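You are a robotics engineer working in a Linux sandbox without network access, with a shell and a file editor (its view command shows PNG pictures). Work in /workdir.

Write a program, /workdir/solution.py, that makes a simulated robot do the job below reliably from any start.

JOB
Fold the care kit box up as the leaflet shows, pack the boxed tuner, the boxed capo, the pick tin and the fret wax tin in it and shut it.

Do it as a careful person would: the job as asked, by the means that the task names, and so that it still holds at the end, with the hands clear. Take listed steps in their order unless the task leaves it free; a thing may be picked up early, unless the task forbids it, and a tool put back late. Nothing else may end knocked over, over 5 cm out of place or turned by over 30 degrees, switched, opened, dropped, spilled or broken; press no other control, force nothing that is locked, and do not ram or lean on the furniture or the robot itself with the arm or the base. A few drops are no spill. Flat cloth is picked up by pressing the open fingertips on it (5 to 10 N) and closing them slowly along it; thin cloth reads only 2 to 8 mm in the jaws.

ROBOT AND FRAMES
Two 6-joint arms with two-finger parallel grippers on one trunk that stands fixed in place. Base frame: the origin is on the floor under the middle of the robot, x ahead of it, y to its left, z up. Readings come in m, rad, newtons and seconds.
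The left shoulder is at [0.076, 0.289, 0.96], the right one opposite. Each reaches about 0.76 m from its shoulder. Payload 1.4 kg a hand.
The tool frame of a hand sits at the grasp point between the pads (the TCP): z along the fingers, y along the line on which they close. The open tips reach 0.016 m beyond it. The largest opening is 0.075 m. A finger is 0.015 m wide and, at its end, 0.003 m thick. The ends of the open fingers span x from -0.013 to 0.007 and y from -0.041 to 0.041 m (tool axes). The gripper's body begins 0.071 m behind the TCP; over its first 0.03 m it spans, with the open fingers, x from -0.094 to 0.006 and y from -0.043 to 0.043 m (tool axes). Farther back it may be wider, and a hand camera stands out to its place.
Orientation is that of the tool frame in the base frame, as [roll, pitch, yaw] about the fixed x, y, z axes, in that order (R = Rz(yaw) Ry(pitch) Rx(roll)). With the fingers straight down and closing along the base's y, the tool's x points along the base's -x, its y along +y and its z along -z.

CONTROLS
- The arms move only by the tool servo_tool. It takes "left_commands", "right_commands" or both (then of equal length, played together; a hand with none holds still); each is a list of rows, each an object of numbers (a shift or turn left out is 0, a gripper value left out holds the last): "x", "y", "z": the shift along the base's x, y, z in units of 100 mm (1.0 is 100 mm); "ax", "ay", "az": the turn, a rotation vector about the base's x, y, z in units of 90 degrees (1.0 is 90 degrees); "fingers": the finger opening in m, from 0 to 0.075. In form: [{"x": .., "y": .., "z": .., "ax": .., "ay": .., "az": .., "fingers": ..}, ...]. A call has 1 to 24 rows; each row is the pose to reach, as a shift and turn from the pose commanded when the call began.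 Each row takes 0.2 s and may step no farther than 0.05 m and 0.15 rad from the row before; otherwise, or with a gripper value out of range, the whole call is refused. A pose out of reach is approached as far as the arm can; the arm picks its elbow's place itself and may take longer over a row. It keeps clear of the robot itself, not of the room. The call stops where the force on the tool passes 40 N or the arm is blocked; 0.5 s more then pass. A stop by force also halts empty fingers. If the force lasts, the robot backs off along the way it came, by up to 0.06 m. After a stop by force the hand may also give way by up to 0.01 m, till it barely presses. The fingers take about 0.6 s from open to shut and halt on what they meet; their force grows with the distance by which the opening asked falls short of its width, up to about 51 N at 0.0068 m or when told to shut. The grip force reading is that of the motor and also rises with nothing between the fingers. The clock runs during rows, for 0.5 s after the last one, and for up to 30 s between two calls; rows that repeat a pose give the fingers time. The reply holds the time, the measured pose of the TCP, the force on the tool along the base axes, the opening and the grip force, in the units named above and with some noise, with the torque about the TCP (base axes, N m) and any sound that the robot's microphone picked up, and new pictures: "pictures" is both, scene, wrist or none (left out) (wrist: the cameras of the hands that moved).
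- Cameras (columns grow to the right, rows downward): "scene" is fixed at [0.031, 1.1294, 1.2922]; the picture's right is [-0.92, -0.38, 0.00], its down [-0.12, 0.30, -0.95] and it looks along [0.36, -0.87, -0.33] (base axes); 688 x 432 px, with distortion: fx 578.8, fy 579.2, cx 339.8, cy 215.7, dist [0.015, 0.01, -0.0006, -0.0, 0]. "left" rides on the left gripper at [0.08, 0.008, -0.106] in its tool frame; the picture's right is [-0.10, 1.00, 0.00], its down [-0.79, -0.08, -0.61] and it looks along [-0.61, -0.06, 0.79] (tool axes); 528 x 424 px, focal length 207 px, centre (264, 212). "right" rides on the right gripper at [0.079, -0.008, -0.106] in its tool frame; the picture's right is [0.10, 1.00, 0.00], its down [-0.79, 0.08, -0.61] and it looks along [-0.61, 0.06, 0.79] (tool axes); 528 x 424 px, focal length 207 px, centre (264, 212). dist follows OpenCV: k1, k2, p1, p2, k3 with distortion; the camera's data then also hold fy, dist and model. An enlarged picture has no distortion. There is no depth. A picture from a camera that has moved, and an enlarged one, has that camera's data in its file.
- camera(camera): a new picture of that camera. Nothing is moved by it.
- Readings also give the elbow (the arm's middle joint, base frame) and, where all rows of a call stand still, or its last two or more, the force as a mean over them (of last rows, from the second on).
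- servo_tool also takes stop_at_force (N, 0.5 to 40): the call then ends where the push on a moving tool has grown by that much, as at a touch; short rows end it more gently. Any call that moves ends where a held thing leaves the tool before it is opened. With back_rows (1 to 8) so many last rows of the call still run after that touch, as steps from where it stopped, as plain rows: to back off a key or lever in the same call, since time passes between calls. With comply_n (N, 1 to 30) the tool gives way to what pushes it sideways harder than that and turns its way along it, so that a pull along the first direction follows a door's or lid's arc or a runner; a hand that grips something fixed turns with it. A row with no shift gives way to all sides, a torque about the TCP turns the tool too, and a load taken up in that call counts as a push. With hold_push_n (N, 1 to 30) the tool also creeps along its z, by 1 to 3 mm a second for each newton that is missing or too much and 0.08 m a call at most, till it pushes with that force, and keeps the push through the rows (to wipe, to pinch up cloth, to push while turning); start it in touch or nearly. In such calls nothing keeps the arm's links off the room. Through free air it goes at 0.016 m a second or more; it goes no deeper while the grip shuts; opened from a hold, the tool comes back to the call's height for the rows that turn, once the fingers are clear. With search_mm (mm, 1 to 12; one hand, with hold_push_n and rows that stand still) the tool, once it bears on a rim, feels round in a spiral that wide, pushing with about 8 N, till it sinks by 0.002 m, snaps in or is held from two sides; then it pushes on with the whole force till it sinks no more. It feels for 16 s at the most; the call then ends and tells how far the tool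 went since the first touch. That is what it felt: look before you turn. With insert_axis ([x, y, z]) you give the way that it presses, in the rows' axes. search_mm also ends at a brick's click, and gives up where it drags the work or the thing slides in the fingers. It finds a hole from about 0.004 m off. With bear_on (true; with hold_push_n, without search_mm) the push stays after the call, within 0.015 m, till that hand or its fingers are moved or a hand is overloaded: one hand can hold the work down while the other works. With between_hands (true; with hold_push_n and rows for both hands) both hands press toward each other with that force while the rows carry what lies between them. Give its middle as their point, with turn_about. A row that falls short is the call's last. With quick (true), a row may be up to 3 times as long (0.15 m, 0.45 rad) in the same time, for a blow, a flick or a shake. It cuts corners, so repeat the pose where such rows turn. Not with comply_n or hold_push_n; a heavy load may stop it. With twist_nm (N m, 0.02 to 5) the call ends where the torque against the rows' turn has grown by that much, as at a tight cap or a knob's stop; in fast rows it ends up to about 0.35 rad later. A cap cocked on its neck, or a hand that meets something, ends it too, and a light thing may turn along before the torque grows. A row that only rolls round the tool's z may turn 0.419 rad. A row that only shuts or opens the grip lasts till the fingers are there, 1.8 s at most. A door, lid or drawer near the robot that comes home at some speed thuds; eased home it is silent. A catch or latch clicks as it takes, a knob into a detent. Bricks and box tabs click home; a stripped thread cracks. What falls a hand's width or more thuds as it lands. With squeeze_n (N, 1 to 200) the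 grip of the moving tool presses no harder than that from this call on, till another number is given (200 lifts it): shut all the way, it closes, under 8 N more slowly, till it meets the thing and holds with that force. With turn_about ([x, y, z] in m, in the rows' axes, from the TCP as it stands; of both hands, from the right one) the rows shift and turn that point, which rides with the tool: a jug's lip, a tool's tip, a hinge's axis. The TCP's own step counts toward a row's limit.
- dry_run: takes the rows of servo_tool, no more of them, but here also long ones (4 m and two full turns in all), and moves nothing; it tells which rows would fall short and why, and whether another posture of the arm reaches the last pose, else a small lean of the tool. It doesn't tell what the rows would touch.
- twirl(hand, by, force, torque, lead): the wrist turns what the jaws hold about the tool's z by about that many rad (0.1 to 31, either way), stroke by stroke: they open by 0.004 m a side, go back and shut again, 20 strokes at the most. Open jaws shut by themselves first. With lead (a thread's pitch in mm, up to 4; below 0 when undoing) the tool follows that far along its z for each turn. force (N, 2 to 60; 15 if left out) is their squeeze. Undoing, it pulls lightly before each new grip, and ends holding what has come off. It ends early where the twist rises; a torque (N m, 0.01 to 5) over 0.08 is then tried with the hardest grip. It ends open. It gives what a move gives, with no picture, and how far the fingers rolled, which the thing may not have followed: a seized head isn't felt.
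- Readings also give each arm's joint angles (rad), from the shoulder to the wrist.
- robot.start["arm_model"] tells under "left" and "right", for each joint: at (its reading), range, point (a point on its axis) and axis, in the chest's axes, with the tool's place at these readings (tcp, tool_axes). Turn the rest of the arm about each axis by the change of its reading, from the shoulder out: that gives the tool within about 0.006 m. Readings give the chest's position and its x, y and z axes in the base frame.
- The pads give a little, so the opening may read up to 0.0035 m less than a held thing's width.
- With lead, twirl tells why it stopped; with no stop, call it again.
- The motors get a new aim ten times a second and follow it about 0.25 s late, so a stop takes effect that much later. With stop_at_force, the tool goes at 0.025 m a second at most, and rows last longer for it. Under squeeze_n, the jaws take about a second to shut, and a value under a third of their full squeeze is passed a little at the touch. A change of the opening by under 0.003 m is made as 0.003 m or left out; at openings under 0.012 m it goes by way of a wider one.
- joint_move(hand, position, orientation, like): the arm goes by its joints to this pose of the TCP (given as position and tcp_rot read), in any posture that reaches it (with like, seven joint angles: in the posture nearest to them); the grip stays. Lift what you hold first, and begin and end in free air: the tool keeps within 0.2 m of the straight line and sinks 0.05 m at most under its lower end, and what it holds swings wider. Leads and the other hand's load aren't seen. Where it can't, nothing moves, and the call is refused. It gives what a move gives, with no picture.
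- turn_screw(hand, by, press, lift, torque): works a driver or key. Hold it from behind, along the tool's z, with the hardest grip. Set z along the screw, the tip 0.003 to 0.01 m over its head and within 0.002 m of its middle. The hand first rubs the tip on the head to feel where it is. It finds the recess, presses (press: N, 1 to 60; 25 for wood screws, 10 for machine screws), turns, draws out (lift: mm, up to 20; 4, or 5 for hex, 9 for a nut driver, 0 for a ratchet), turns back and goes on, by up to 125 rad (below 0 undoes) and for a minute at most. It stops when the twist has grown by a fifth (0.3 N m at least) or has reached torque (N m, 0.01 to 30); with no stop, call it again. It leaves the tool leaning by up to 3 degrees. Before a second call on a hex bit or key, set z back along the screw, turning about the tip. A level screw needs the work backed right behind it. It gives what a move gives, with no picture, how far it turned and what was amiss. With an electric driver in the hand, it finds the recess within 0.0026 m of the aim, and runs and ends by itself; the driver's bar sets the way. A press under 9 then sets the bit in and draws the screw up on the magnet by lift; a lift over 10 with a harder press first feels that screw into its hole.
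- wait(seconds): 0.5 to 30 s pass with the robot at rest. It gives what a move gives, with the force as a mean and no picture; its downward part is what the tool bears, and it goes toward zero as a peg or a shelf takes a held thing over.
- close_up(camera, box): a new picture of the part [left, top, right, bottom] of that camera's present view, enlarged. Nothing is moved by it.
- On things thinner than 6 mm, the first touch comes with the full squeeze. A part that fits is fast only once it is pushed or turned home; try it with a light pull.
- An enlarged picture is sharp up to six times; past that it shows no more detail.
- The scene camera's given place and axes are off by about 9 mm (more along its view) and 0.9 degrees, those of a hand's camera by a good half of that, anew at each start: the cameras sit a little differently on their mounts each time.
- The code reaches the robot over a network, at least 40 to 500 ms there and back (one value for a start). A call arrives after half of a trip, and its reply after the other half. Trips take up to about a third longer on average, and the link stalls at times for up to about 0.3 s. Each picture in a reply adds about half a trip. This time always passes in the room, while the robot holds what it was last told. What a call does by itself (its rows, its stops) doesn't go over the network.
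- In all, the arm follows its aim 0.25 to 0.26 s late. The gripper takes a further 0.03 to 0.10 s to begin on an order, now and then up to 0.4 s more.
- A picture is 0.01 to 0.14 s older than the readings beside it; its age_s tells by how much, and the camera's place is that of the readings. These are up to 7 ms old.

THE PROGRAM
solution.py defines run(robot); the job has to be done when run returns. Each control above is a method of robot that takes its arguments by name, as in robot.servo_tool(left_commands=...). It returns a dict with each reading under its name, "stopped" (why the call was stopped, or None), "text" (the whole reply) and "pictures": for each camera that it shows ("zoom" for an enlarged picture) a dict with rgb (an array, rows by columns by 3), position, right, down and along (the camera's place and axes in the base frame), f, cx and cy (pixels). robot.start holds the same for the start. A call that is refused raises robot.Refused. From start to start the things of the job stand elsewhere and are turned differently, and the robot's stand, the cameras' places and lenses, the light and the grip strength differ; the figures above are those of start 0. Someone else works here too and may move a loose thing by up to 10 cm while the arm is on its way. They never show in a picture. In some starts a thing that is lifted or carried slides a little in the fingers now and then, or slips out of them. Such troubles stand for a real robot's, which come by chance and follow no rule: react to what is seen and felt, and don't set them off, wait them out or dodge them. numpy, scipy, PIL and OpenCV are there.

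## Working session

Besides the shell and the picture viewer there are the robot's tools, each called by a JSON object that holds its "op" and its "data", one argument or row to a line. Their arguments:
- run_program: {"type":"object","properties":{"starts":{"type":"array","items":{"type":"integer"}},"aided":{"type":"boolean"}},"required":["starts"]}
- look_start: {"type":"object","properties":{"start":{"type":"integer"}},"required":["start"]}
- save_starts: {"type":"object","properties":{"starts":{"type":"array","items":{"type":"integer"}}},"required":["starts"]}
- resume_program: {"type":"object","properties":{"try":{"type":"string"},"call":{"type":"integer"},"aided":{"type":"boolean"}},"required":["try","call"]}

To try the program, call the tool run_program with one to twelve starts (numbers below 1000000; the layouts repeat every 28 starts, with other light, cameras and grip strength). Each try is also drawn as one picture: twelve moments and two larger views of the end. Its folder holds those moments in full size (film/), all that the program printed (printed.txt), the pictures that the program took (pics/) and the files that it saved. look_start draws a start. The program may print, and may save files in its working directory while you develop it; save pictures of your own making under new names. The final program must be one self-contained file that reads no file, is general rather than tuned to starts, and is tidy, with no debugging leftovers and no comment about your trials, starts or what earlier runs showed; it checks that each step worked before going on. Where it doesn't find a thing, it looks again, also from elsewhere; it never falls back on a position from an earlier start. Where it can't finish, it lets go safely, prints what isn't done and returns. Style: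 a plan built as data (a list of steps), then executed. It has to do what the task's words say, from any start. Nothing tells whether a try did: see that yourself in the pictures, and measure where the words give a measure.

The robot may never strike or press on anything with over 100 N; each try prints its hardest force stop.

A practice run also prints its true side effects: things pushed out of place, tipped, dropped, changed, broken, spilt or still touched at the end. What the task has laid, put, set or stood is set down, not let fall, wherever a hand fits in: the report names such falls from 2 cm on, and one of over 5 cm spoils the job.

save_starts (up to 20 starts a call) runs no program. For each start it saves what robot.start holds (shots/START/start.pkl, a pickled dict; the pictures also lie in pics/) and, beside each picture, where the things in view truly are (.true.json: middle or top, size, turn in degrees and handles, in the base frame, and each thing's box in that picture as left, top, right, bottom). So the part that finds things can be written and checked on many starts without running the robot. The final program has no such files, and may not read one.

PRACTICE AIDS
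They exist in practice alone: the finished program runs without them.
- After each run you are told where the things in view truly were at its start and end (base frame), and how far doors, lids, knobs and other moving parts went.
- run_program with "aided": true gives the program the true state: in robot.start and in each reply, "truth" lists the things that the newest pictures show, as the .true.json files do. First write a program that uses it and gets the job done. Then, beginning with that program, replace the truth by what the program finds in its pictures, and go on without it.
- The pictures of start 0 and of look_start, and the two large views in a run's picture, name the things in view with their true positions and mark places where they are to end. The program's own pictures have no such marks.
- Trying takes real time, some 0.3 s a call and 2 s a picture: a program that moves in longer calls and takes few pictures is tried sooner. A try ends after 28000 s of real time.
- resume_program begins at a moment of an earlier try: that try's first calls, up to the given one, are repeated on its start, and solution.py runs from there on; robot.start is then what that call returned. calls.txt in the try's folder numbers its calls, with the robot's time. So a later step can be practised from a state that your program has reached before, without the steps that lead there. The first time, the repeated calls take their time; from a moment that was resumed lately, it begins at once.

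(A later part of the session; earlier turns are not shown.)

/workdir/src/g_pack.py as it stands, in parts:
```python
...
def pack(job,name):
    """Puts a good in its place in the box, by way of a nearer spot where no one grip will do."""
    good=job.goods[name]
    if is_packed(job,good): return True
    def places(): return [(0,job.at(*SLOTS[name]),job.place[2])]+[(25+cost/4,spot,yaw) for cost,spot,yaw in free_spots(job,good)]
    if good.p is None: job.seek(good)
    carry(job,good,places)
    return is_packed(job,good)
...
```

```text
start 1009: the program ran to its end; ended at 1640 s after 634 calls; force stops 0; side effects: none; picture: runs/120_start1009/film.png
truly, at the start (base frame, m): care kit box middle [0.377, 0.125, 0.754], turned -176.0 degrees; boxed tuner middle [0.451, 0.469, 0.764], turned 40.0 degrees; care kit box inside top [0.378, 0.123, 0.756], turned -176.0 degrees; boxed capo middle [0.269, 0.436, 0.762], turned -69.0 degrees; pick tin middle [0.527, -0.251, 0.761], turned -15.0 degrees; fret wax tin middle [0.404, -0.301, 0.762], turned -74.0 degrees; care kit box front wall middle [0.371, 0.225, 0.754], turned to -0.0 degrees (shut 90.0, open 0.0); care kit box wall top middle [0.369, 0.253, 0.754], turned to -0.0 degrees (shut 90.0, open 0.0); care kit box right front ear middle [0.26, 0.22, 0.754], turned to -0.0 degrees (shut 90.0, open 0.0); care kit box inner wall middle [0.367, 0.28, 0.754], turned to 0.0 degrees (shut 90.0, open 0.0); care kit box right side middle [0.267, 0.117, 0.754], turned to 0.0 degrees (shut 90.0, open 0.0); care kit box left front ear middle [0.481, 0.235, 0.754], turned to -0.0 degrees (shut 90.0, open 0.0); packing board middle [0.381, 0.078, 0.746], turned -86.0 degrees; care kit box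 left side middle [0.488, 0.132, 0.754], turned to 0.0 degrees (shut 90.0, open 0.0); care kit box back wall middle [0.384, 0.024, 0.754], turned to -0.0 degrees (shut 90.0, open 0.0); care kit box right back ear middle [0.274, 0.017, 0.754], turned to 0.0 degrees (shut 90.0, open 0.0)
truly, at the end (base frame, m): care kit box middle [0.401, 0.021, 0.754], turned -178.0 degrees; teal t-shirt middle [0.558, -0.58, 0.772], its own corners (two of the hem, then the upper outer ends) [[0.479, -0.585, 0.741], [0.551, -0.576, 0.741], [0.608, -0.679, 0.741], [0.503, -0.504, 0.741]], the middle of its top edge [0.642, -0.603, 0.745], 20% lying open; care kit box wall top middle [0.399, 0.095, 0.803], turned to 82.8 degrees (shut 90.0, open 0.0); care kit box front wall middle [0.398, 0.098, 0.779], turned to 89.4 degrees (shut 90.0, open 0.0); care kit box inner wall middle [0.399, 0.091, 0.78], turned to 96.2 degrees (shut 90.0, open 0.0); care kit box lid flap middle [0.399, 0.086, 0.777], turned to 85.0 degrees (shut 90.0, open 0.0); packing board middle [0.381, 0.078, 0.746], turned -86.0 degrees; care kit box right back ear middle [0.344, -0.054, 0.779], turned to 89.4 degrees (shut 90.0, open 0.0); care kit box back wall middle [0.403, -0.056, 0.779], turned to 87.5 degrees (shut 90.0, open 0.0); care kit box right side middle [0.314, 0.019, 0.779], turned to 89.7 degrees (shut 90.0, open 0.0); care kit box lid middle [0.401, 0.014, 0.8], turned to 94.7 degrees (shut 90.0, open 0.0); care kit box right lid wing middle [0.32, 0.014, 0.781], turned to 92.8 degrees (shut 90.0, open 0.0)
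truly, parts that move: care kit box front wall turns from 90 (shut) to 0 (open) degrees: -0 at the start, -0.3 to 90.7 on the way, 89.4 at the end; care kit box wall top turns from 90 (shut) to 0 (open) degrees: -0 at the start, -0.2 to 86.5 on the way, 82.8 at the end; care kit box right front ear turns from 90 (shut) to 0 (open) degrees: -0 at the start, -1.3 to 144.7 on the way, 89.6 at the end; care kit box inner wall turns from 90 (shut) to 0 (open) degrees: 0 at the start, 0 to 133.9 on the way, 96.2 at the end; care kit box right side turns from 90 (shut) to 0 (open) degrees: 0 at the start, 0 to 134.8 on the way, 89.7 at the end; care kit box left front ear turns from 90 (shut) to 0 (open) degrees: -0 at the start, -8.2 to 141.9 on the way, 89.6 at the end; care kit box left side turns from 90 (shut) to 0 (open) degrees: 0 at the start, 0 to 138.5 on the way, 89.7 at the end; care kit box back wall turns from 90 (shut) to 0 (open) degrees: -0 at the start, -0.6 to 90.5 on the way, 87.5 at the end
The box is folded, packed and shut.

start 1010: the program ran to its end; ended at 1561 s after 642 calls; force stops 0; side effects: none; picture: runs/120_start1010/film.png
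truly, at the start (base frame, m): care kit box middle [0.434, -0.042, 0.754], turned -179.0 degrees; boxed tuner middle [0.517, 0.292, 0.764], turned -43.0 degrees; care kit box inside top [0.435, -0.044, 0.756], turned -179.0 degrees; boxed capo middle [0.418, 0.317, 0.758], turned -43.0 degrees; pick tin middle [0.567, -0.355, 0.761], turned 9.0 degrees; fret wax tin middle [0.496, -0.499, 0.755], turned 2.0 degrees; care kit box right front ear middle [0.323, 0.059, 0.754], turned to -0.0 degrees (shut 90.0, open 0.0); care kit box right lid wing middle [0.336, -0.242, 0.754], turned to 0.0 degrees (shut 90.0, open 0.0); care kit box right back ear middle [0.325, -0.143, 0.754], turned to 0.0 degrees (shut 90.0, open 0.0); care kit box wall top middle [0.433, 0.086, 0.754], turned to 0.0 degrees (shut 90.0, open 0.0); care kit box inner wall middle [0.433, 0.113, 0.754], turned to 0.0 degrees (shut 90.0, open 0.0); care kit box front wall middle [0.434, 0.059, 0.754], turned to -0.0 degrees (shut 90.0, open 0.0); care kit box lid middle [0.436, -0.238, 0.754], turned to 0.0 degrees (shut 90.0, open 0.0); care kit box right side middle [0.324, -0.043, 0.754], turned to 0.0 degrees (shut 90.0, open 0.0); care kit box back wall middle [0.435, -0.143, 0.754], turned to -0.0 degrees (shut 90.0, open 0.0); care kit box lid flap middle [0.437, -0.329, 0.754], turned to 0.0 degrees (shut 90.0, open 0.0)
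truly, at the end (base frame, m): care kit box middle [0.404, 0.032, 0.754], turned -179.0 degrees; care kit box wall top middle [0.403, 0.106, 0.803], turned to 81.6 degrees (shut 90.0, open 0.0); care kit box front wall middle [0.403, 0.109, 0.779], turned to 89.5 degrees (shut 90.0, open 0.0); care kit box inner wall middle [0.403, 0.102, 0.78], turned to 97.4 degrees (shut 90.0, open 0.0); care kit box lid flap middle [0.403, 0.097, 0.779], turned to 85.7 degrees (shut 90.0, open 0.0); packing board middle [0.435, -0.089, 0.746], turned -89.0 degrees; care kit box right back ear middle [0.345, -0.042, 0.779], turned to 89.4 degrees (shut 90.0, open 0.0); care kit box back wall middle [0.405, -0.045, 0.779], turned to 87.4 degrees (shut 90.0, open 0.0); care kit box right side middle [0.317, 0.031, 0.779], turned to 89.5 degrees (shut 90.0, open 0.0); care kit box lid middle [0.404, 0.025, 0.801], turned to 94.0 degrees (shut 90.0, open 0.0); care kit box right lid wing middle [0.321, 0.027, 0.782], turned to 88.7 degrees (shut 90.0, open 0.0); care kit box left side middle [0.49, 0.033, 0.779], turned to 89.5 degrees (shut 90.0, open 0.0); teal t-shirt middle [0.608, -0.731, 0.772], its own corners (two of the hem, then the upper outer ends) [[0.529, -0.735, 0.741], [0.601, -0.727, 0.741], [0.657, -0.829, 0.741], [0.553, -0.654, 0.741]], the middle of its top edge [0.692, -0.753, 0.745], 20% lying open
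truly, parts that move: care kit box right front ear turns from 90 (shut) to 0 (open) degrees: -0 at the start, -2.9 to 141.6 on the way, 89.6 at the end; care kit box right lid wing turns from 90 (shut) to 0 (open) degrees: 0 at the start, 0 to 157.1 on the way, 88.7 at the end; care kit box right back ear turns from 90 (shut) to 0 (open) degrees: 0 at the start, -2.9 to 146.4 on the way, 89.4 at the end; care kit box wall top turns from 90 (shut) to 0 (open) degrees: 0 at the start, 0 to 85 on the way, 81.6 at the end; care kit box inner wall turns from 90 (shut) to 0 (open) degrees: 0 at the start, -0.2 to 133.3 on the way, 97.4 at the end; care kit box front wall turns from 90 (shut) to 0 (open) degrees: -0 at the start, -0.3 to 90.6 on the way, 89.5 at the end; care kit box lid turns from 90 (shut) to 0 (open) degrees: 0 at the start, -0.6 to 94 on the way, 94 at the end; care kit box right side turns from 90 (shut) to 0 (open) degrees: 0 at the start, 0 to 135.9 on the way, 89.5 at the end
The box is folded, packed and shut.

start 1011: the program ran to its end; ended at 1733 s after 680 calls; force stops 1, the hardest at 40 N; side effects: none; picture: runs/120_start1011/film.png
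truly, at the start (base frame, m): care kit box middle [0.392, 0.229, 0.754], turned 166.0 degrees; boxed tuner middle [0.483, 0.494, 0.764], turned -18.0 degrees; care kit box inside top [0.392, 0.227, 0.756], turned 166.0 degrees; boxed capo middle [0.207, 0.461, 0.762], turned 57.0 degrees; pick tin middle [0.43, -0.187, 0.761], turned -108.0 degrees; fret wax tin middle [0.479, -0.267, 0.762], turned 76.0 degrees; care kit box right front ear middle [0.31, 0.355, 0.754], turned to -0.0 degrees (shut 90.0, open 0.0); care kit box lid flap middle [0.321, -0.05, 0.754], turned to 0.0 degrees (shut 90.0, open 0.0); care kit box right lid wing middle [0.246, 0.06, 0.754], turned to 0.0 degrees (shut 90.0, open 0.0); care kit box lid middle [0.344, 0.039, 0.754], turned to 0.0 degrees (shut 90.0, open 0.0); care kit box front wall middle [0.417, 0.326, 0.754], turned to -0.0 degrees (shut 90.0, open 0.0); care kit box wall top middle [0.424, 0.353, 0.754], turned to 0.0 degrees (shut 90.0, open 0.0); care kit box right side middle [0.285, 0.256, 0.754], turned to -0.0 degrees (shut 90.0, open 0.0); care kit box inner wall middle [0.43, 0.379, 0.754], turned to 0.0 degrees (shut 90.0, open 0.0); packing board middle [0.359, 0.115, 0.746], turned -89.0 degrees; care kit box right back ear middle [0.26, 0.159, 0.754], turned to 0.0 degrees (shut 90.0, open 0.0)
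truly, at the end (base frame, m): care kit box middle [0.383, 0.047, 0.754], turned 178.0 degrees; teal t-shirt middle [0.558, -0.531, 0.772], its own corners (two of the hem, then the upper outer ends) [[0.479, -0.535, 0.741], [0.551, -0.527, 0.741], [0.607, -0.629, 0.741], [0.503, -0.454, 0.741]], the middle of its top edge [0.642, -0.553, 0.745], 20% lying open; care kit box wall top middle [0.385, 0.121, 0.803], turned to 78.4 degrees (shut 90.0, open 0.0); care kit box front wall middle [0.385, 0.124, 0.779], turned to 89.5 degrees (shut 90.0, open 0.0); care kit box inner wall middle [0.384, 0.117, 0.78], turned to 100.6 degrees (shut 90.0, open 0.0); care kit box lid flap middle [0.384, 0.112, 0.778], turned to 85.4 degrees (shut 90.0, open 0.0); packing board middle [0.359, 0.114, 0.746], turned -89.0 degrees; care kit box right side middle [0.296, 0.05, 0.779], turned to 89.6 degrees (shut 90.0, open 0.0); care kit box lid middle [0.382, 0.04, 0.8], turned to 94.3 degrees (shut 90.0, open 0.0); care kit box right lid wing middle [0.3, 0.045, 0.782], turned to 90.0 degrees (shut 90.0, open 0.0); care kit box back wall middle [0.38, -0.03, 0.779], turned to 87.5 degrees (shut 90.0, open 0.0); care kit box right back ear middle [0.321, -0.025, 0.779], turned to 89.4 degrees (shut 90.0, open 0.0); care kit box left side middle [0.469, 0.045, 0.779], turned to 89.6 degrees (shut 90.0, open 0.0)
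truly, parts that move: care kit box right front ear turns from 90 (shut) to 0 (open) degrees: -0 at the start, -0.7 to 142.6 on the way, 89.6 at the end; care kit box lid flap turns from 90 (shut) to 0 (open) degrees: 0 at the start, 0 to 113.1 on the way, 85.4 at the end; care kit box right lid wing turns from 90 (shut) to 0 (open) degrees: 0 at the start, 0 to 153.4 on the way, 90 at the end; care kit box lid turns from 90 (shut) to 0 (open) degrees: 0 at the start, -0.9 to 94.3 on the way, 94.3 at the end; care kit box front wall turns from 90 (shut) to 0 (open) degrees: -0 at the start, -0.3 to 90.6 on the way, 89.5 at the end; care kit box wall top turns from 90 (shut) to 0 (open) degrees: 0 at the start, 0 to 81.2 on the way, 78.4 at the end; care kit box right side turns from 90 (shut) to 0 (open) degrees: -0 at the start, -0 to 128.8 on the way, 89.6 at the end; care kit box inner wall turns from 90 (shut) to 0 (open) degrees: 0 at the start, -0.1 to 130.7 on the way, 100.6 at the end
start the near wing: stopped in row 3 (right hand): the force on the tool passed its limit at 40 N (the readings are from after the stop); the commanded pose is now the measured one
pack the boxed capo: stopped in row 7 (left hand): the held thing left the tool; the commanded pose is now the measured one
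The box is folded, packed and shut.

start 1012: the program ran to its end; ended at 1887 s after 704 calls; force stops 0; side effects: none; picture: runs/120_start1012/film.png
truly, at the start (base frame, m): care kit box middle [0.508, 0.005, 0.754], turned -179.0 degrees; boxed tuner middle [0.541, 0.225, 0.764], turned 91.0 degrees; care kit box inside top [0.508, 0.003, 0.756], turned -179.0 degrees; boxed capo middle [0.375, 0.206, 0.762], turned -156.0 degrees; pick tin middle [0.473, -0.445, 0.757], turned -27.0 degrees; fret wax tin middle [0.572, -0.45, 0.756], turned 114.0 degrees; care kit box right lid wing middle [0.41, -0.196, 0.754], turned to 0.0 degrees (shut 90.0, open 0.0); care kit box right back ear middle [0.399, -0.097, 0.754], turned to 0.0 degrees (shut 90.0, open 0.0); care kit box right side middle [0.398, 0.004, 0.754], turned to 0.0 degrees (shut 90.0, open 0.0); care kit box lid middle [0.51, -0.192, 0.754], turned to 0.0 degrees (shut 90.0, open 0.0); care kit box back wall middle [0.509, -0.096, 0.754], turned to -0.0 degrees (shut 90.0, open 0.0); red plug middle [0.375, 0.613, 0.747], turned 13.0 degrees; care kit box lid flap middle [0.511, -0.282, 0.754], turned to 0.0 degrees (shut 90.0, open 0.0); red plug middle [0.415, 0.613, 0.747], turned 171.0 degrees; packing board middle [0.509, -0.042, 0.746], turned -89.0 degrees; yellow plug middle [0.445, 0.613, 0.747], turned 119.0 degrees
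truly, at the end (base frame, m): care kit box middle [0.404, 0.035, 0.754], turned -180.0 degrees; care kit box wall top middle [0.404, 0.108, 0.804], turned to 73.1 degrees (shut 90.0, open 0.0); care kit box front wall middle [0.404, 0.111, 0.779], turned to 89.7 degrees (shut 90.0, open 0.0); care kit box inner wall middle [0.404, 0.104, 0.781], turned to 105.7 degrees (shut 90.0, open 0.0); care kit box lid flap middle [0.404, 0.1, 0.779], turned to 85.6 degrees (shut 90.0, open 0.0); care kit box right back ear middle [0.345, -0.039, 0.779], turned to 89.7 degrees (shut 90.0, open 0.0); care kit box back wall middle [0.405, -0.043, 0.779], turned to 87.5 degrees (shut 90.0, open 0.0); care kit box right side middle [0.317, 0.034, 0.779], turned to 89.5 degrees (shut 90.0, open 0.0); care kit box lid middle [0.404, 0.028, 0.8], turned to 94.1 degrees (shut 90.0, open 0.0); care kit box right lid wing middle [0.322, 0.03, 0.782], turned to 89.2 degrees (shut 90.0, open 0.0); care kit box left side middle [0.491, 0.035, 0.779], turned to 89.5 degrees (shut 90.0, open 0.0)
truly, parts that move: care kit box right lid wing turns from 90 (shut) to 0 (open) degrees: 0 at the start, 0 to 153.9 on the way, 89.2 at the end; care kit box right back ear turns from 90 (shut) to 0 (open) degrees: 0 at the start, -0.8 to 143.2 on the way, 89.7 at the end; care kit box right side turns from 90 (shut) to 0 (open) degrees: 0 at the start, 0 to 134.6 on the way, 89.5 at the end; care kit box lid turns from 90 (shut) to 0 (open) degrees: 0 at the start, -0.7 to 94.1 on the way, 94.1 at the end; care kit box back wall turns from 90 (shut) to 0 (open) degrees: -0 at the start, -0.5 to 90.5 on the way, 87.5 at the end; care kit box lid flap turns from 90 (shut) to 0 (open) degrees: 0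 at the start, 0 to 106.9 on the way, 85.6 at the end; care kit box left lid wing turns from 90 (shut) to 0 (open) degrees: 0 at the start, 0 to 156.6 on the way, 92.6 at the end; care kit box right front ear turns from 90 (shut) to 0 (open) degrees: -0 at the start, -0.9 to 140.8 on the way, 89.6 at the end
clear the way: stopped in row 4 (left hand): the held thing left the tool; the commanded pose is now the measured one
The box is folded, packed and shut.

start 1013: the program ran to its end; ended at 1629 s after 672 calls; force stops 0; side effects: none; picture: runs/120_start1013/film.png
truly, at the start (base frame, m): care kit box middle [0.417, 0.104, 0.754], turned 174.0 degrees; boxed tuner middle [0.397, 0.391, 0.764], turned 69.0 degrees; care kit box inside top [0.417, 0.102, 0.756], turned 174.0 degrees; boxed capo middle [0.313, 0.437, 0.756], turned -149.0 degrees; pick tin middle [0.507, -0.235, 0.761], turned -177.0 degrees; fret wax tin middle [0.251, -0.259, 0.762], turned 22.0 degrees; care kit box right lid wing middle [0.297, -0.084, 0.754], turned to 0.0 degrees (shut 90.0, open 0.0); care kit box right back ear middle [0.297, 0.015, 0.754], turned to 0.0 degrees (shut 90.0, open 0.0); care kit box lid middle [0.397, -0.091, 0.754], turned to 0.0 degrees (shut 90.0, open 0.0); packing board middle [0.385, 0.018, 0.746], turned -89.0 degrees; care kit box back wall middle [0.407, 0.004, 0.754], turned to -0.0 degrees (shut 90.0, open 0.0); care kit box right side middle [0.307, 0.115, 0.754], turned to 0.0 degrees (shut 90.0, open 0.0); care kit box lid flap middle [0.388, -0.182, 0.754], turned to 0.0 degrees (shut 90.0, open 0.0); care kit box right front ear middle [0.317, 0.217, 0.754], turned to -0.0 degrees (shut 90.0, open 0.0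); care kit box inner wall middle [0.432, 0.258, 0.754], turned to 0.0 degrees (shut 90.0, open 0.0); care kit box wall top middle [0.43, 0.231, 0.754], turned to -0.0 degrees (shut 90.0, open 0.0)
truly, at the end (base frame, m): care kit box middle [0.404, 0.038, 0.754], turned 179.0 degrees; care kit box wall top middle [0.405, 0.112, 0.803], turned to 80.1 degrees (shut 90.0, open 0.0); teal t-shirt middle [0.558, -0.631, 0.772], its own corners (two of the hem, then the upper outer ends) [[0.479, -0.635, 0.741], [0.551, -0.627, 0.741], [0.607, -0.729, 0.741], [0.503, -0.554, 0.741]], the middle of its top edge [0.642, -0.653, 0.745], 20% lying open; care kit box front wall middle [0.405, 0.115, 0.779], turned to 89.5 degrees (shut 90.0, open 0.0); care kit box inner wall middle [0.404, 0.108, 0.78], turned to 98.9 degrees (shut 90.0, open 0.0); care kit box lid flap middle [0.404, 0.103, 0.779], turned to 85.6 degrees (shut 90.0, open 0.0); care kit box right side middle [0.317, 0.039, 0.779], turned to 89.5 degrees (shut 90.0, open 0.0); care kit box right lid wing middle [0.322, 0.035, 0.782], turned to 92.0 degrees (shut 90.0, open 0.0); care kit box lid middle [0.404, 0.031, 0.8], turned to 94.1 degrees (shut 90.0, open 0.0); care kit box back wall middle [0.403, -0.04, 0.779], turned to 87.5 degrees (shut 90.0, open 0.0); care kit box right back ear middle [0.343, -0.035, 0.779], turned to 89.4 degrees (shut 90.0, open 0.0); care kit box left side middle [0.49, 0.037, 0.779], turned to 89.5 degrees (shut 90.0, open 0.0)
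truly, parts that move: care kit box right lid wing turns from 90 (shut) to 0 (open) degrees: 0 at the start, 0 to 158.1 on the way, 92 at the end; care kit box right back ear turns from 90 (shut) to 0 (open) degrees: 0 at the start, -5.4 to 144.4 on the way, 89.4 at the end; care kit box lid turns from 90 (shut) to 0 (open) degrees: 0 at the start, -0.7 to 94.1 on the way, 94.1 at the end; care kit box back wall turns from 90 (shut) to 0 (open) degrees: -0 at the start, -0.7 to 90.5 on the way, 87.5 at the end; care kit box right side turns from 90 (shut) to 0 (open) degrees: 0 at the start, 0 to 137.2 on the way, 89.5 at the end; care kit box lid flap turns from 90 (shut) to 0 (open) degrees: 0 at the start, 0 to 111.5 on the way, 85.6 at the end; care kit box right front ear turns from 90 (shut) to 0 (open) degrees: -0 at the start, -5.4 to 147.2 on the way, 89.6 at the end; care kit box inner wall turns from 90 (shut) to 0 (open) degrees: 0 at the start, 0 to 129.4 on the way, 98.9 at the end
clear the way: the pick tin is not between the fingers
The box is folded, packed and shut.

start 1014: the program ran to its end; ended at 1788 s after 740 calls; force stops 0; side effects: none; picture: runs/120_start1014/film.png
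truly, at the start (base frame, m): care kit box middle [0.482, 0.172, 0.754], turned -180.0 degrees; boxed tuner middle [0.607, 0.393, 0.764], turned 104.0 degrees; care kit box inside top [0.482, 0.171, 0.756], turned -180.0 degrees; boxed capo middle [0.357, 0.394, 0.762], turned 31.0 degrees; pick tin middle [0.364, -0.225, 0.761], turned -85.0 degrees; fret wax tin middle [0.614, -0.212, 0.762], turned -57.0 degrees; care kit box right lid wing middle [0.384, -0.028, 0.754], turned to 0.0 degrees (shut 90.0, open 0.0); care kit box right side middle [0.372, 0.172, 0.754], turned to 0.0 degrees (shut 90.0, open 0.0); care kit box right front ear middle [0.371, 0.274, 0.754], turned to -0.0 degrees (shut 90.0, open 0.0); care kit box right back ear middle [0.373, 0.071, 0.754], turned to 0.0 degrees (shut 90.0, open 0.0); care kit box front wall middle [0.482, 0.273, 0.754], turned to -0.0 degrees (shut 90.0, open 0.0); care kit box wall top middle [0.481, 0.301, 0.754], turned to -0.0 degrees (shut 90.0, open 0.0); care kit box lid flap middle [0.485, -0.115, 0.754], turned to 0.0 degrees (shut 90.0, open 0.0); care kit box lid middle [0.484, -0.024, 0.754], turned to 0.0 degrees (shut 90.0, open 0.0); care kit box inner wall middle [0.481, 0.328, 0.754], turned to 0.0 degrees (shut 90.0, open 0.0); packing board middle [0.483, 0.126, 0.746], turned -90.0 degrees
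truly, at the end (base frame, m): care kit box middle [0.411, 0.061, 0.754], turned 179.0 degrees; care kit box wall top middle [0.412, 0.135, 0.803], turned to 75.6 degrees (shut 90.0, open 0.0); care kit box front wall middle [0.412, 0.138, 0.779], turned to 89.6 degrees (shut 90.0, open 0.0); care kit box inner wall middle [0.412, 0.131, 0.781], turned to 103.3 degrees (shut 90.0, open 0.0); care kit box lid flap middle [0.412, 0.126, 0.777], turned to 85.1 degrees (shut 90.0, open 0.0); teal t-shirt middle [0.658, -0.531, 0.772], its own corners (two of the hem, then the upper outer ends) [[0.579, -0.535, 0.741], [0.651, -0.527, 0.741], [0.707, -0.629, 0.741], [0.603, -0.454, 0.741]], the middle of its top edge [0.742, -0.553, 0.745], 20% lying open; packing board middle [0.483, 0.126, 0.746], turned -90.0 degrees; care kit box right side middle [0.324, 0.063, 0.779], turned to 89.6 degrees (shut 90.0, open 0.0); care kit box right lid wing middle [0.328, 0.058, 0.781], turned to 89.1 degrees (shut 90.0, open 0.0); care kit box lid middle [0.41, 0.054, 0.8], turned to 94.7 degrees (shut 90.0, open 0.0); care kit box left side middle [0.497, 0.059, 0.779], turned to 89.6 degrees (shut 90.0, open 0.0); care kit box right back ear middle [0.349, -0.011, 0.779], turned to 89.4 degrees (shut 90.0, open 0.0); care kit box back wall middle [0.409, -0.016, 0.779], turned to 87.5 degrees (shut 90.0, open 0.0)
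truly, parts that move: care kit box right lid wing turns from 90 (shut) to 0 (open) degrees: 0 at the start, 0 to 160.4 on the way, 89.1 at the end; care kit box right side turns from 90 (shut) to 0 (open) degrees: 0 at the start, 0 to 134.8 on the way, 89.6 at the end; care kit box right front ear turns from 90 (shut) to 0 (open) degrees: -0 at the start, -1.1 to 140.2 on the way, 89.6 at the end; care kit box right back ear turns from 90 (shut) to 0 (open) degrees: 0 at the start, -1.1 to 140.8 on the way, 89.4 at the end; care kit box front wall turns from 90 (shut) to 0 (open) degrees: -0 at the start, -0.3 to 90.6 on the way, 89.6 at the end; care kit box wall top turns from 90 (shut) to 0 (open) degrees: -0 at the start, -0 to 80.6 on the way, 75.6 at the end; care kit box lid flap turns from 90 (shut) to 0 (open) degrees: 0 at the start, 0 to 115.4 on the way, 85.1 at the end; care kit box lid turns from 90 (shut) to 0 (open) degrees: 0 at the start, -0.7 to 94.7 on the way, 94.7 at the end
clear the way: the boxed tuner is not between the fingers
The box is folded, packed and shut.

start 1015: the program ran to its end; ended at 1900 s after 657 calls; force stops 0; side effects: none; picture: runs/120_start1015/film.png
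truly, at the start (base frame, m): care kit box middle [0.481, 0.061, 0.754], turned -180.0 degrees; boxed tuner middle [0.593, 0.363, 0.764], turned 142.0 degrees; care kit box inside top [0.481, 0.059, 0.756], turned -180.0 degrees; boxed capo middle [0.369, 0.361, 0.762], turned 16.0 degrees; pick tin middle [0.595, -0.301, 0.761], turned -121.0 degrees; fret wax tin middle [0.357, -0.326, 0.762], turned 81.0 degrees; care kit box right lid wing middle [0.383, -0.139, 0.754], turned to 0.0 degrees (shut 90.0, open 0.0); care kit box right back ear middle [0.372, -0.04, 0.754], turned to 0.0 degrees (shut 90.0, open 0.0); care kit box lid middle [0.483, -0.135, 0.754], turned to 0.0 degrees (shut 90.0, open 0.0); care kit box right side middle [0.371, 0.06, 0.754], turned to 0.0 degrees (shut 90.0, open 0.0); care kit box back wall middle [0.482, -0.04, 0.754], turned to -0.0 degrees (shut 90.0, open 0.0); care kit box right front ear middle [0.37, 0.162, 0.754], turned to -0.0 degrees (shut 90.0, open 0.0); care kit box lid flap middle [0.484, -0.226, 0.754], turned to 0.0 degrees (shut 90.0, open 0.0); packing board middle [0.482, 0.014, 0.746], turned -90.0 degrees; care kit box front wall middle [0.481, 0.162, 0.754], turned to -0.0 degrees (shut 90.0, open 0.0); care kit box wall top middle [0.48, 0.189, 0.754], turned to -0.0 degrees (shut 90.0, open 0.0)
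truly, at the end (base frame, m): care kit box middle [0.4, 0.03, 0.754], turned 180.0 degrees; red plug middle [0.325, 0.663, 0.747], turned 13.0 degrees; red plug middle [0.365, 0.663, 0.747], turned 171.0 degrees; yellow plug middle [0.395, 0.663, 0.747], turned 119.0 degrees; yellow plug middle [0.435, 0.663, 0.747], turned 168.0 degrees; blue plug middle [0.465, 0.663, 0.747], turned 31.0 degrees; care kit box wall top middle [0.4, 0.103, 0.803], turned to 79.9 degrees (shut 90.0, open 0.0); blue plug middle [0.505, 0.663, 0.747], turned 170.0 degrees; care kit box front wall middle [0.4, 0.106, 0.779], turned to 89.5 degrees (shut 90.0, open 0.0); care kit box inner wall middle [0.4, 0.099, 0.78], turned to 99.1 degrees (shut 90.0, open 0.0); care kit box lid flap middle [0.4, 0.095, 0.778], turned to 85.1 degrees (shut 90.0, open 0.0); green plug middle [0.535, 0.663, 0.747], turned 130.0 degrees; green plug middle [0.575, 0.663, 0.747], turned 166.0 degrees; care kit box back wall middle [0.399, -0.048, 0.779], turned to 87.5 degrees (shut 90.0, open 0.0); care kit box right back ear middle [0.34, -0.043, 0.779], turned to 89.4 degrees (shut 90.0, open 0.0); yellow lead middle [0.415, 0.768, 0.743]
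truly, parts that move: care kit box right lid wing turns from 90 (shut) to 0 (open) degrees: 0 at the start, 0 to 157.1 on the way, 93.1 at the end; care kit box right back ear turns from 90 (shut) to 0 (open) degrees: 0 at the start, -4.1 to 145.5 on the way, 89.4 at the end; care kit box lid turns from 90 (shut) to 0 (open) degrees: 0 at the start, -0.8 to 94.6 on the way, 94.6 at the end; care kit box right side turns from 90 (shut) to 0 (open) degrees: 0 at the start, 0 to 136.5 on the way, 89.6 at the end; care kit box back wall turns from 90 (shut) to 0 (open) degrees: -0 at the start, -0.9 to 90.5 on the way, 87.5 at the end; care kit box right front ear turns from 90 (shut) to 0 (open) degrees: -0 at the start, -4.1 to 140.7 on the way, 89.6 at the end; care kit box lid flap turns from 90 (shut) to 0 (open) degrees: 0 at the start, 0 to 112.4 on the way, 85.1 at the end; care kit box front wall turns from 90 (shut) to 0 (open) degrees: -0 at the start, -0.3 to 90.5 on the way, 89.5 at the end
The box is folded, packed and shut.

start 1016: the program ran to its end; ended at 1712 s after 666 calls; force stops 0; side effects: none; picture: runs/120_start1016/film.png
truly, at the start (base frame, m): care kit box middle [0.363, 0.07, 0.754], turned -180.0 degrees; boxed tuner middle [0.394, 0.38, 0.764], turned 10.0 degrees; care kit box inside top [0.363, 0.069, 0.756], turned -180.0 degrees; boxed capo middle [0.293, 0.299, 0.762], turned 104.0 degrees; pick tin middle [0.47, -0.313, 0.761], turned -131.0 degrees; fret wax tin middle [0.283, -0.338, 0.762], turned -48.0 degrees; care kit box right front ear middle [0.252, 0.172, 0.754], turned to -0.0 degrees (shut 90.0, open 0.0); care kit box inner wall middle [0.362, 0.225, 0.754], turned to 0.0 degrees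 (shut 90.0, open 0.0); care kit box wall top middle [0.362, 0.199, 0.754], turned to -0.0 degrees (shut 90.0, open 0.0); care kit box front wall middle [0.362, 0.171, 0.754], turned to -0.0 degrees (shut 90.0, open 0.0); care kit box right side middle [0.252, 0.07, 0.754], turned to 0.0 degrees (shut 90.0, open 0.0); care kit box right lid wing middle [0.264, -0.13, 0.754], turned to 0.0 degrees (shut 90.0, open 0.0); care kit box lid middle [0.364, -0.126, 0.754], turned to 0.0 degrees (shut 90.0, open 0.0); care kit box back wall middle [0.364, -0.03, 0.754], turned to -0.0 degrees (shut 90.0, open 0.0); care kit box right back ear middle [0.253, -0.031, 0.754], turned to 0.0 degrees (shut 90.0, open 0.0); care kit box lid flap middle [0.365, -0.217, 0.754], turned to 0.0 degrees (shut 90.0, open 0.0)
truly, at the end (base frame, m): care kit box middle [0.376, 0.035, 0.754], turned 179.0 degrees; care kit box inside top [0.376, 0.034, 0.756], turned 179.0 degrees; yellow plug middle [0.335, 0.663, 0.747], turned 168.0 degrees; blue plug middle [0.365, 0.663, 0.747], turned 31.0 degrees; yellow plug middle [0.295, 0.663, 0.747], turned 119.0 degrees; blue plug middle [0.405, 0.663, 0.747], turned 170.0 degrees; red plug middle [0.265, 0.663, 0.747], turned 171.0 degrees; green plug middle [0.435, 0.663, 0.747], turned 130.0 degrees; red plug middle [0.225, 0.663, 0.747], turned 13.0 degrees; care kit box wall top middle [0.377, 0.109, 0.803], turned to 78.1 degrees (shut 90.0, open 0.0); green plug middle [0.475, 0.663, 0.747], turned 166.0 degrees; care kit box front wall middle [0.377, 0.112, 0.779], turned to 89.5 degrees (shut 90.0, open 0.0); teal t-shirt middle [0.558, -0.631, 0.772], its own corners (two of the hem, then the upper outer ends) [[0.479, -0.635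, 0.741], [0.551, -0.627, 0.741], [0.607, -0.729, 0.741], [0.503, -0.554, 0.741]], the middle of its top edge [0.642, -0.653, 0.745], 20% lying open; care kit box inner wall middle [0.377, 0.105, 0.78], turned to 100.9 degrees (shut 90.0, open 0.0); white plug middle [0.505, 0.671, 0.745], turned 121.0 degrees; care kit box lid flap middle [0.377, 0.101, 0.777], turned to 85.0 degrees (shut 90.0, open 0.0)
truly, parts that move: care kit box right front ear turns from 90 (shut) to 0 (open) degrees: -0 at the start, -2.3 to 147.3 on the way, 89.6 at the end; care kit box inner wall turns from 90 (shut) to 0 (open) degrees: 0 at the start, 0 to 129.8 on the way, 100.9 at the end; care kit box wall top turns from 90 (shut) to 0 (open) degrees: -0 at the start, -0 to 82 on the way, 78.1 at the end; care kit box front wall turns from 90 (shut) to 0 (open) degrees: -0 at the start, -0.3 to 90.5 on the way, 89.5 at the end; care kit box right side turns from 90 (shut) to 0 (open) degrees: 0 at the start, 0 to 135.5 on the way, 89.6 at the end; care kit box right lid wing turns from 90 (shut) to 0 (open) degrees: 0 at the start, 0 to 157.5 on the way, 91.9 at the end; care kit box lid turns from 90 (shut) to 0 (open) degrees: 0 at the start, -0.5 to 94.7 on the way, 94.7 at the end; care kit box back wall turns from 90 (shut) to 0 (open) degrees: -0 at the start, -1.6 to 90.5 on the way, 87.5 at the end
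The box is folded, packed and shut.

start 1019: the program ran to its end; ended at 1583 s after 651 calls; force stops 0; side effects: none; picture: runs/120_start1019/film.png
truly, at the start (base frame, m): care kit box middle [0.508, 0.155, 0.754], turned -179.0 degrees; boxed tuner middle [0.636, 0.457, 0.764], turned 25.0 degrees; care kit box inside top [0.508, 0.154, 0.756], turned -179.0 degrees; boxed capo middle [0.447, 0.507, 0.76], turned 115.0 degrees; pick tin middle [0.529, -0.238, 0.761], turned -34.0 degrees; fret wax tin middle [0.607, -0.241, 0.762], turned 79.0 degrees; care kit box right front ear middle [0.396, 0.256, 0.754], turned to -0.0 degrees (shut 90.0, open 0.0); care kit box right side middle [0.397, 0.154, 0.754], turned to 0.0 degrees (shut 90.0, open 0.0); care kit box front wall middle [0.506, 0.256, 0.754], turned to -0.0 degrees (shut 90.0, open 0.0); care kit box wall top middle [0.506, 0.284, 0.754], turned to 0.0 degrees (shut 90.0, open 0.0); care kit box inner wall middle [0.506, 0.311, 0.754], turned to 0.0 degrees (shut 90.0, open 0.0); care kit box right back ear middle [0.399, 0.054, 0.754], turned to 0.0 degrees (shut 90.0, open 0.0); packing board middle [0.508, 0.109, 0.746], turned -89.0 degrees; care kit box back wall middle [0.509, 0.055, 0.754], turned to -0.0 degrees (shut 90.0, open 0.0); care kit box left front ear middle [0.617, 0.259, 0.754], turned to -0.0 degrees (shut 90.0, open 0.0); care kit box right lid wing middle [0.41, -0.045, 0.754], turned to 0.0 degrees (shut 90.0, open 0.0)
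truly, at the end (base frame, m): care kit box middle [0.408, 0.046, 0.754], turned 175.0 degrees; care kit box wall top middle [0.414, 0.119, 0.803], turned to 78.1 degrees (shut 90.0, open 0.0); care kit box front wall middle [0.414, 0.123, 0.779], turned to 89.5 degrees (shut 90.0, open 0.0); care kit box inner wall middle [0.414, 0.116, 0.78], turned to 100.8 degrees (shut 90.0, open 0.0); care kit box lid flap middle [0.413, 0.111, 0.78], turned to 86.0 degrees (shut 90.0, open 0.0); red plug middle [0.375, 0.763, 0.747], turned 13.0 degrees; care kit box right side middle [0.321, 0.054, 0.779], turned to 89.5 degrees (shut 90.0, open 0.0); care kit box right lid wing middle [0.326, 0.049, 0.783], turned to 91.2 degrees (shut 90.0, open 0.0); packing board middle [0.508, 0.108, 0.746], turned -89.0 degrees; red plug middle [0.415, 0.763, 0.747], turned 171.0 degrees; care kit box lid middle [0.407, 0.039, 0.801], turned to 93.7 degrees (shut 90.0, open 0.0); yellow plug middle [0.445, 0.763, 0.747], turned 119.0 degrees; teal t-shirt middle [0.708, -0.531, 0.772], its own corners (two of the hem, then the upper outer ends) [[0.629, -0.535, 0.741], [0.701, -0.527, 0.741], [0.757, -0.629, 0.741], [0.653, -0.454, 0.741]], the middle of its top edge [0.792, -0.553, 0.745], 20% lying open; care kit box back wall middle [0.401, -0.031, 0.779], turned to 87.4 degrees (shut 90.0, open 0.0); yellow plug middle [0.485, 0.763, 0.747], turned 168.0 degrees; care kit box right back ear middle [0.342, -0.022, 0.779], turned to 89.4 degrees (shut 90.0, open 0.0)
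truly, parts that move: care kit box right front ear turns from 90 (shut) to 0 (open) degrees: -0 at the start, -0.8 to 141.4 on the way, 89.6 at the end; care kit box right side turns from 90 (shut) to 0 (open) degrees: 0 at the start, 0 to 132.3 on the way, 89.5 at the end; care kit box front wall turns from 90 (shut) to 0 (open) degrees: -0 at the start, -0.2 to 90.8 on the way, 89.5 at the end; care kit box wall top turns from 90 (shut) to 0 (open) degrees: 0 at the start, -0.5 to 82.6 on the way, 78.1 at the end; care kit box inner wall turns from 90 (shut) to 0 (open) degrees: 0 at the start, 0 to 128.8 on the way, 100.8 at the end; care kit box right back ear turns from 90 (shut) to 0 (open) degrees: 0 at the start, 0 to 143.9 on the way, 89.4 at the end; care kit box back wall turns from 90 (shut) to 0 (open) degrees: -0 at the start, -0.4 to 90.5 on the way, 87.4 at the end; care kit box left front ear turns from 90 (shut) to 0 (open) degrees: -0 at the start, -1.1 to 143.4 on the way, 89.6 at the end
The box is folded, packed and shut.
```

```bash
cd /workdir; python3 - <<'E'
import glob,sys
from PIL import Image, ImageDraw
def mont(files,labels,cols,out,scale):
    ims=[Image.open(f).convert('RGB') for f in files]
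    ims=[im.resize((int(im.width*scale),int(im.height*scale)),Image.LANCZOS) for im in ims]
    W=max(i.width for i in ims);H=max(i.height for i in ims)
    rows=(len(ims)+cols-1)//cols
    m=Image.new('RGB',(W*cols,H*rows)); d=ImageDraw.Draw(m)
    for i,im in enumerate(ims):
        m.paste(im,(i%cols*W,i//cols*H)); d.text((i%cols*W+3,i//cols*H+3),labels[i],fill=(255,255,0))
    m.save(out)
F=[];L=[];F2=[];L2=[]
for s in [26, 27, 1008, 1009, 1010, 1011, 1012, 1013, 1014, 1015, 1016, 1019]:
    f=sorted(glob.glob(f'/workdir/runs/120_start{s}/pics/*.png'),key=lambda p:int(p.split('/')[-1].split('_')[0]))
    # first left picture after the last right one
    k=max(i for i,p in enumerate(f) if 'right' in p.split('/')[-1])+1
    F.append(f[k]);L.append(f'{s} '+f[k].split('/')[-1])
    F2.append(f[-1]);L2.append(f'{s} '+f[-1].split('/')[-1])
mont(F,L,4,'/tmp/pack.png',0.75)
mont(F2,L2,4,'/tmp/last.png',0.75)
E
```

```text
(no output)
```

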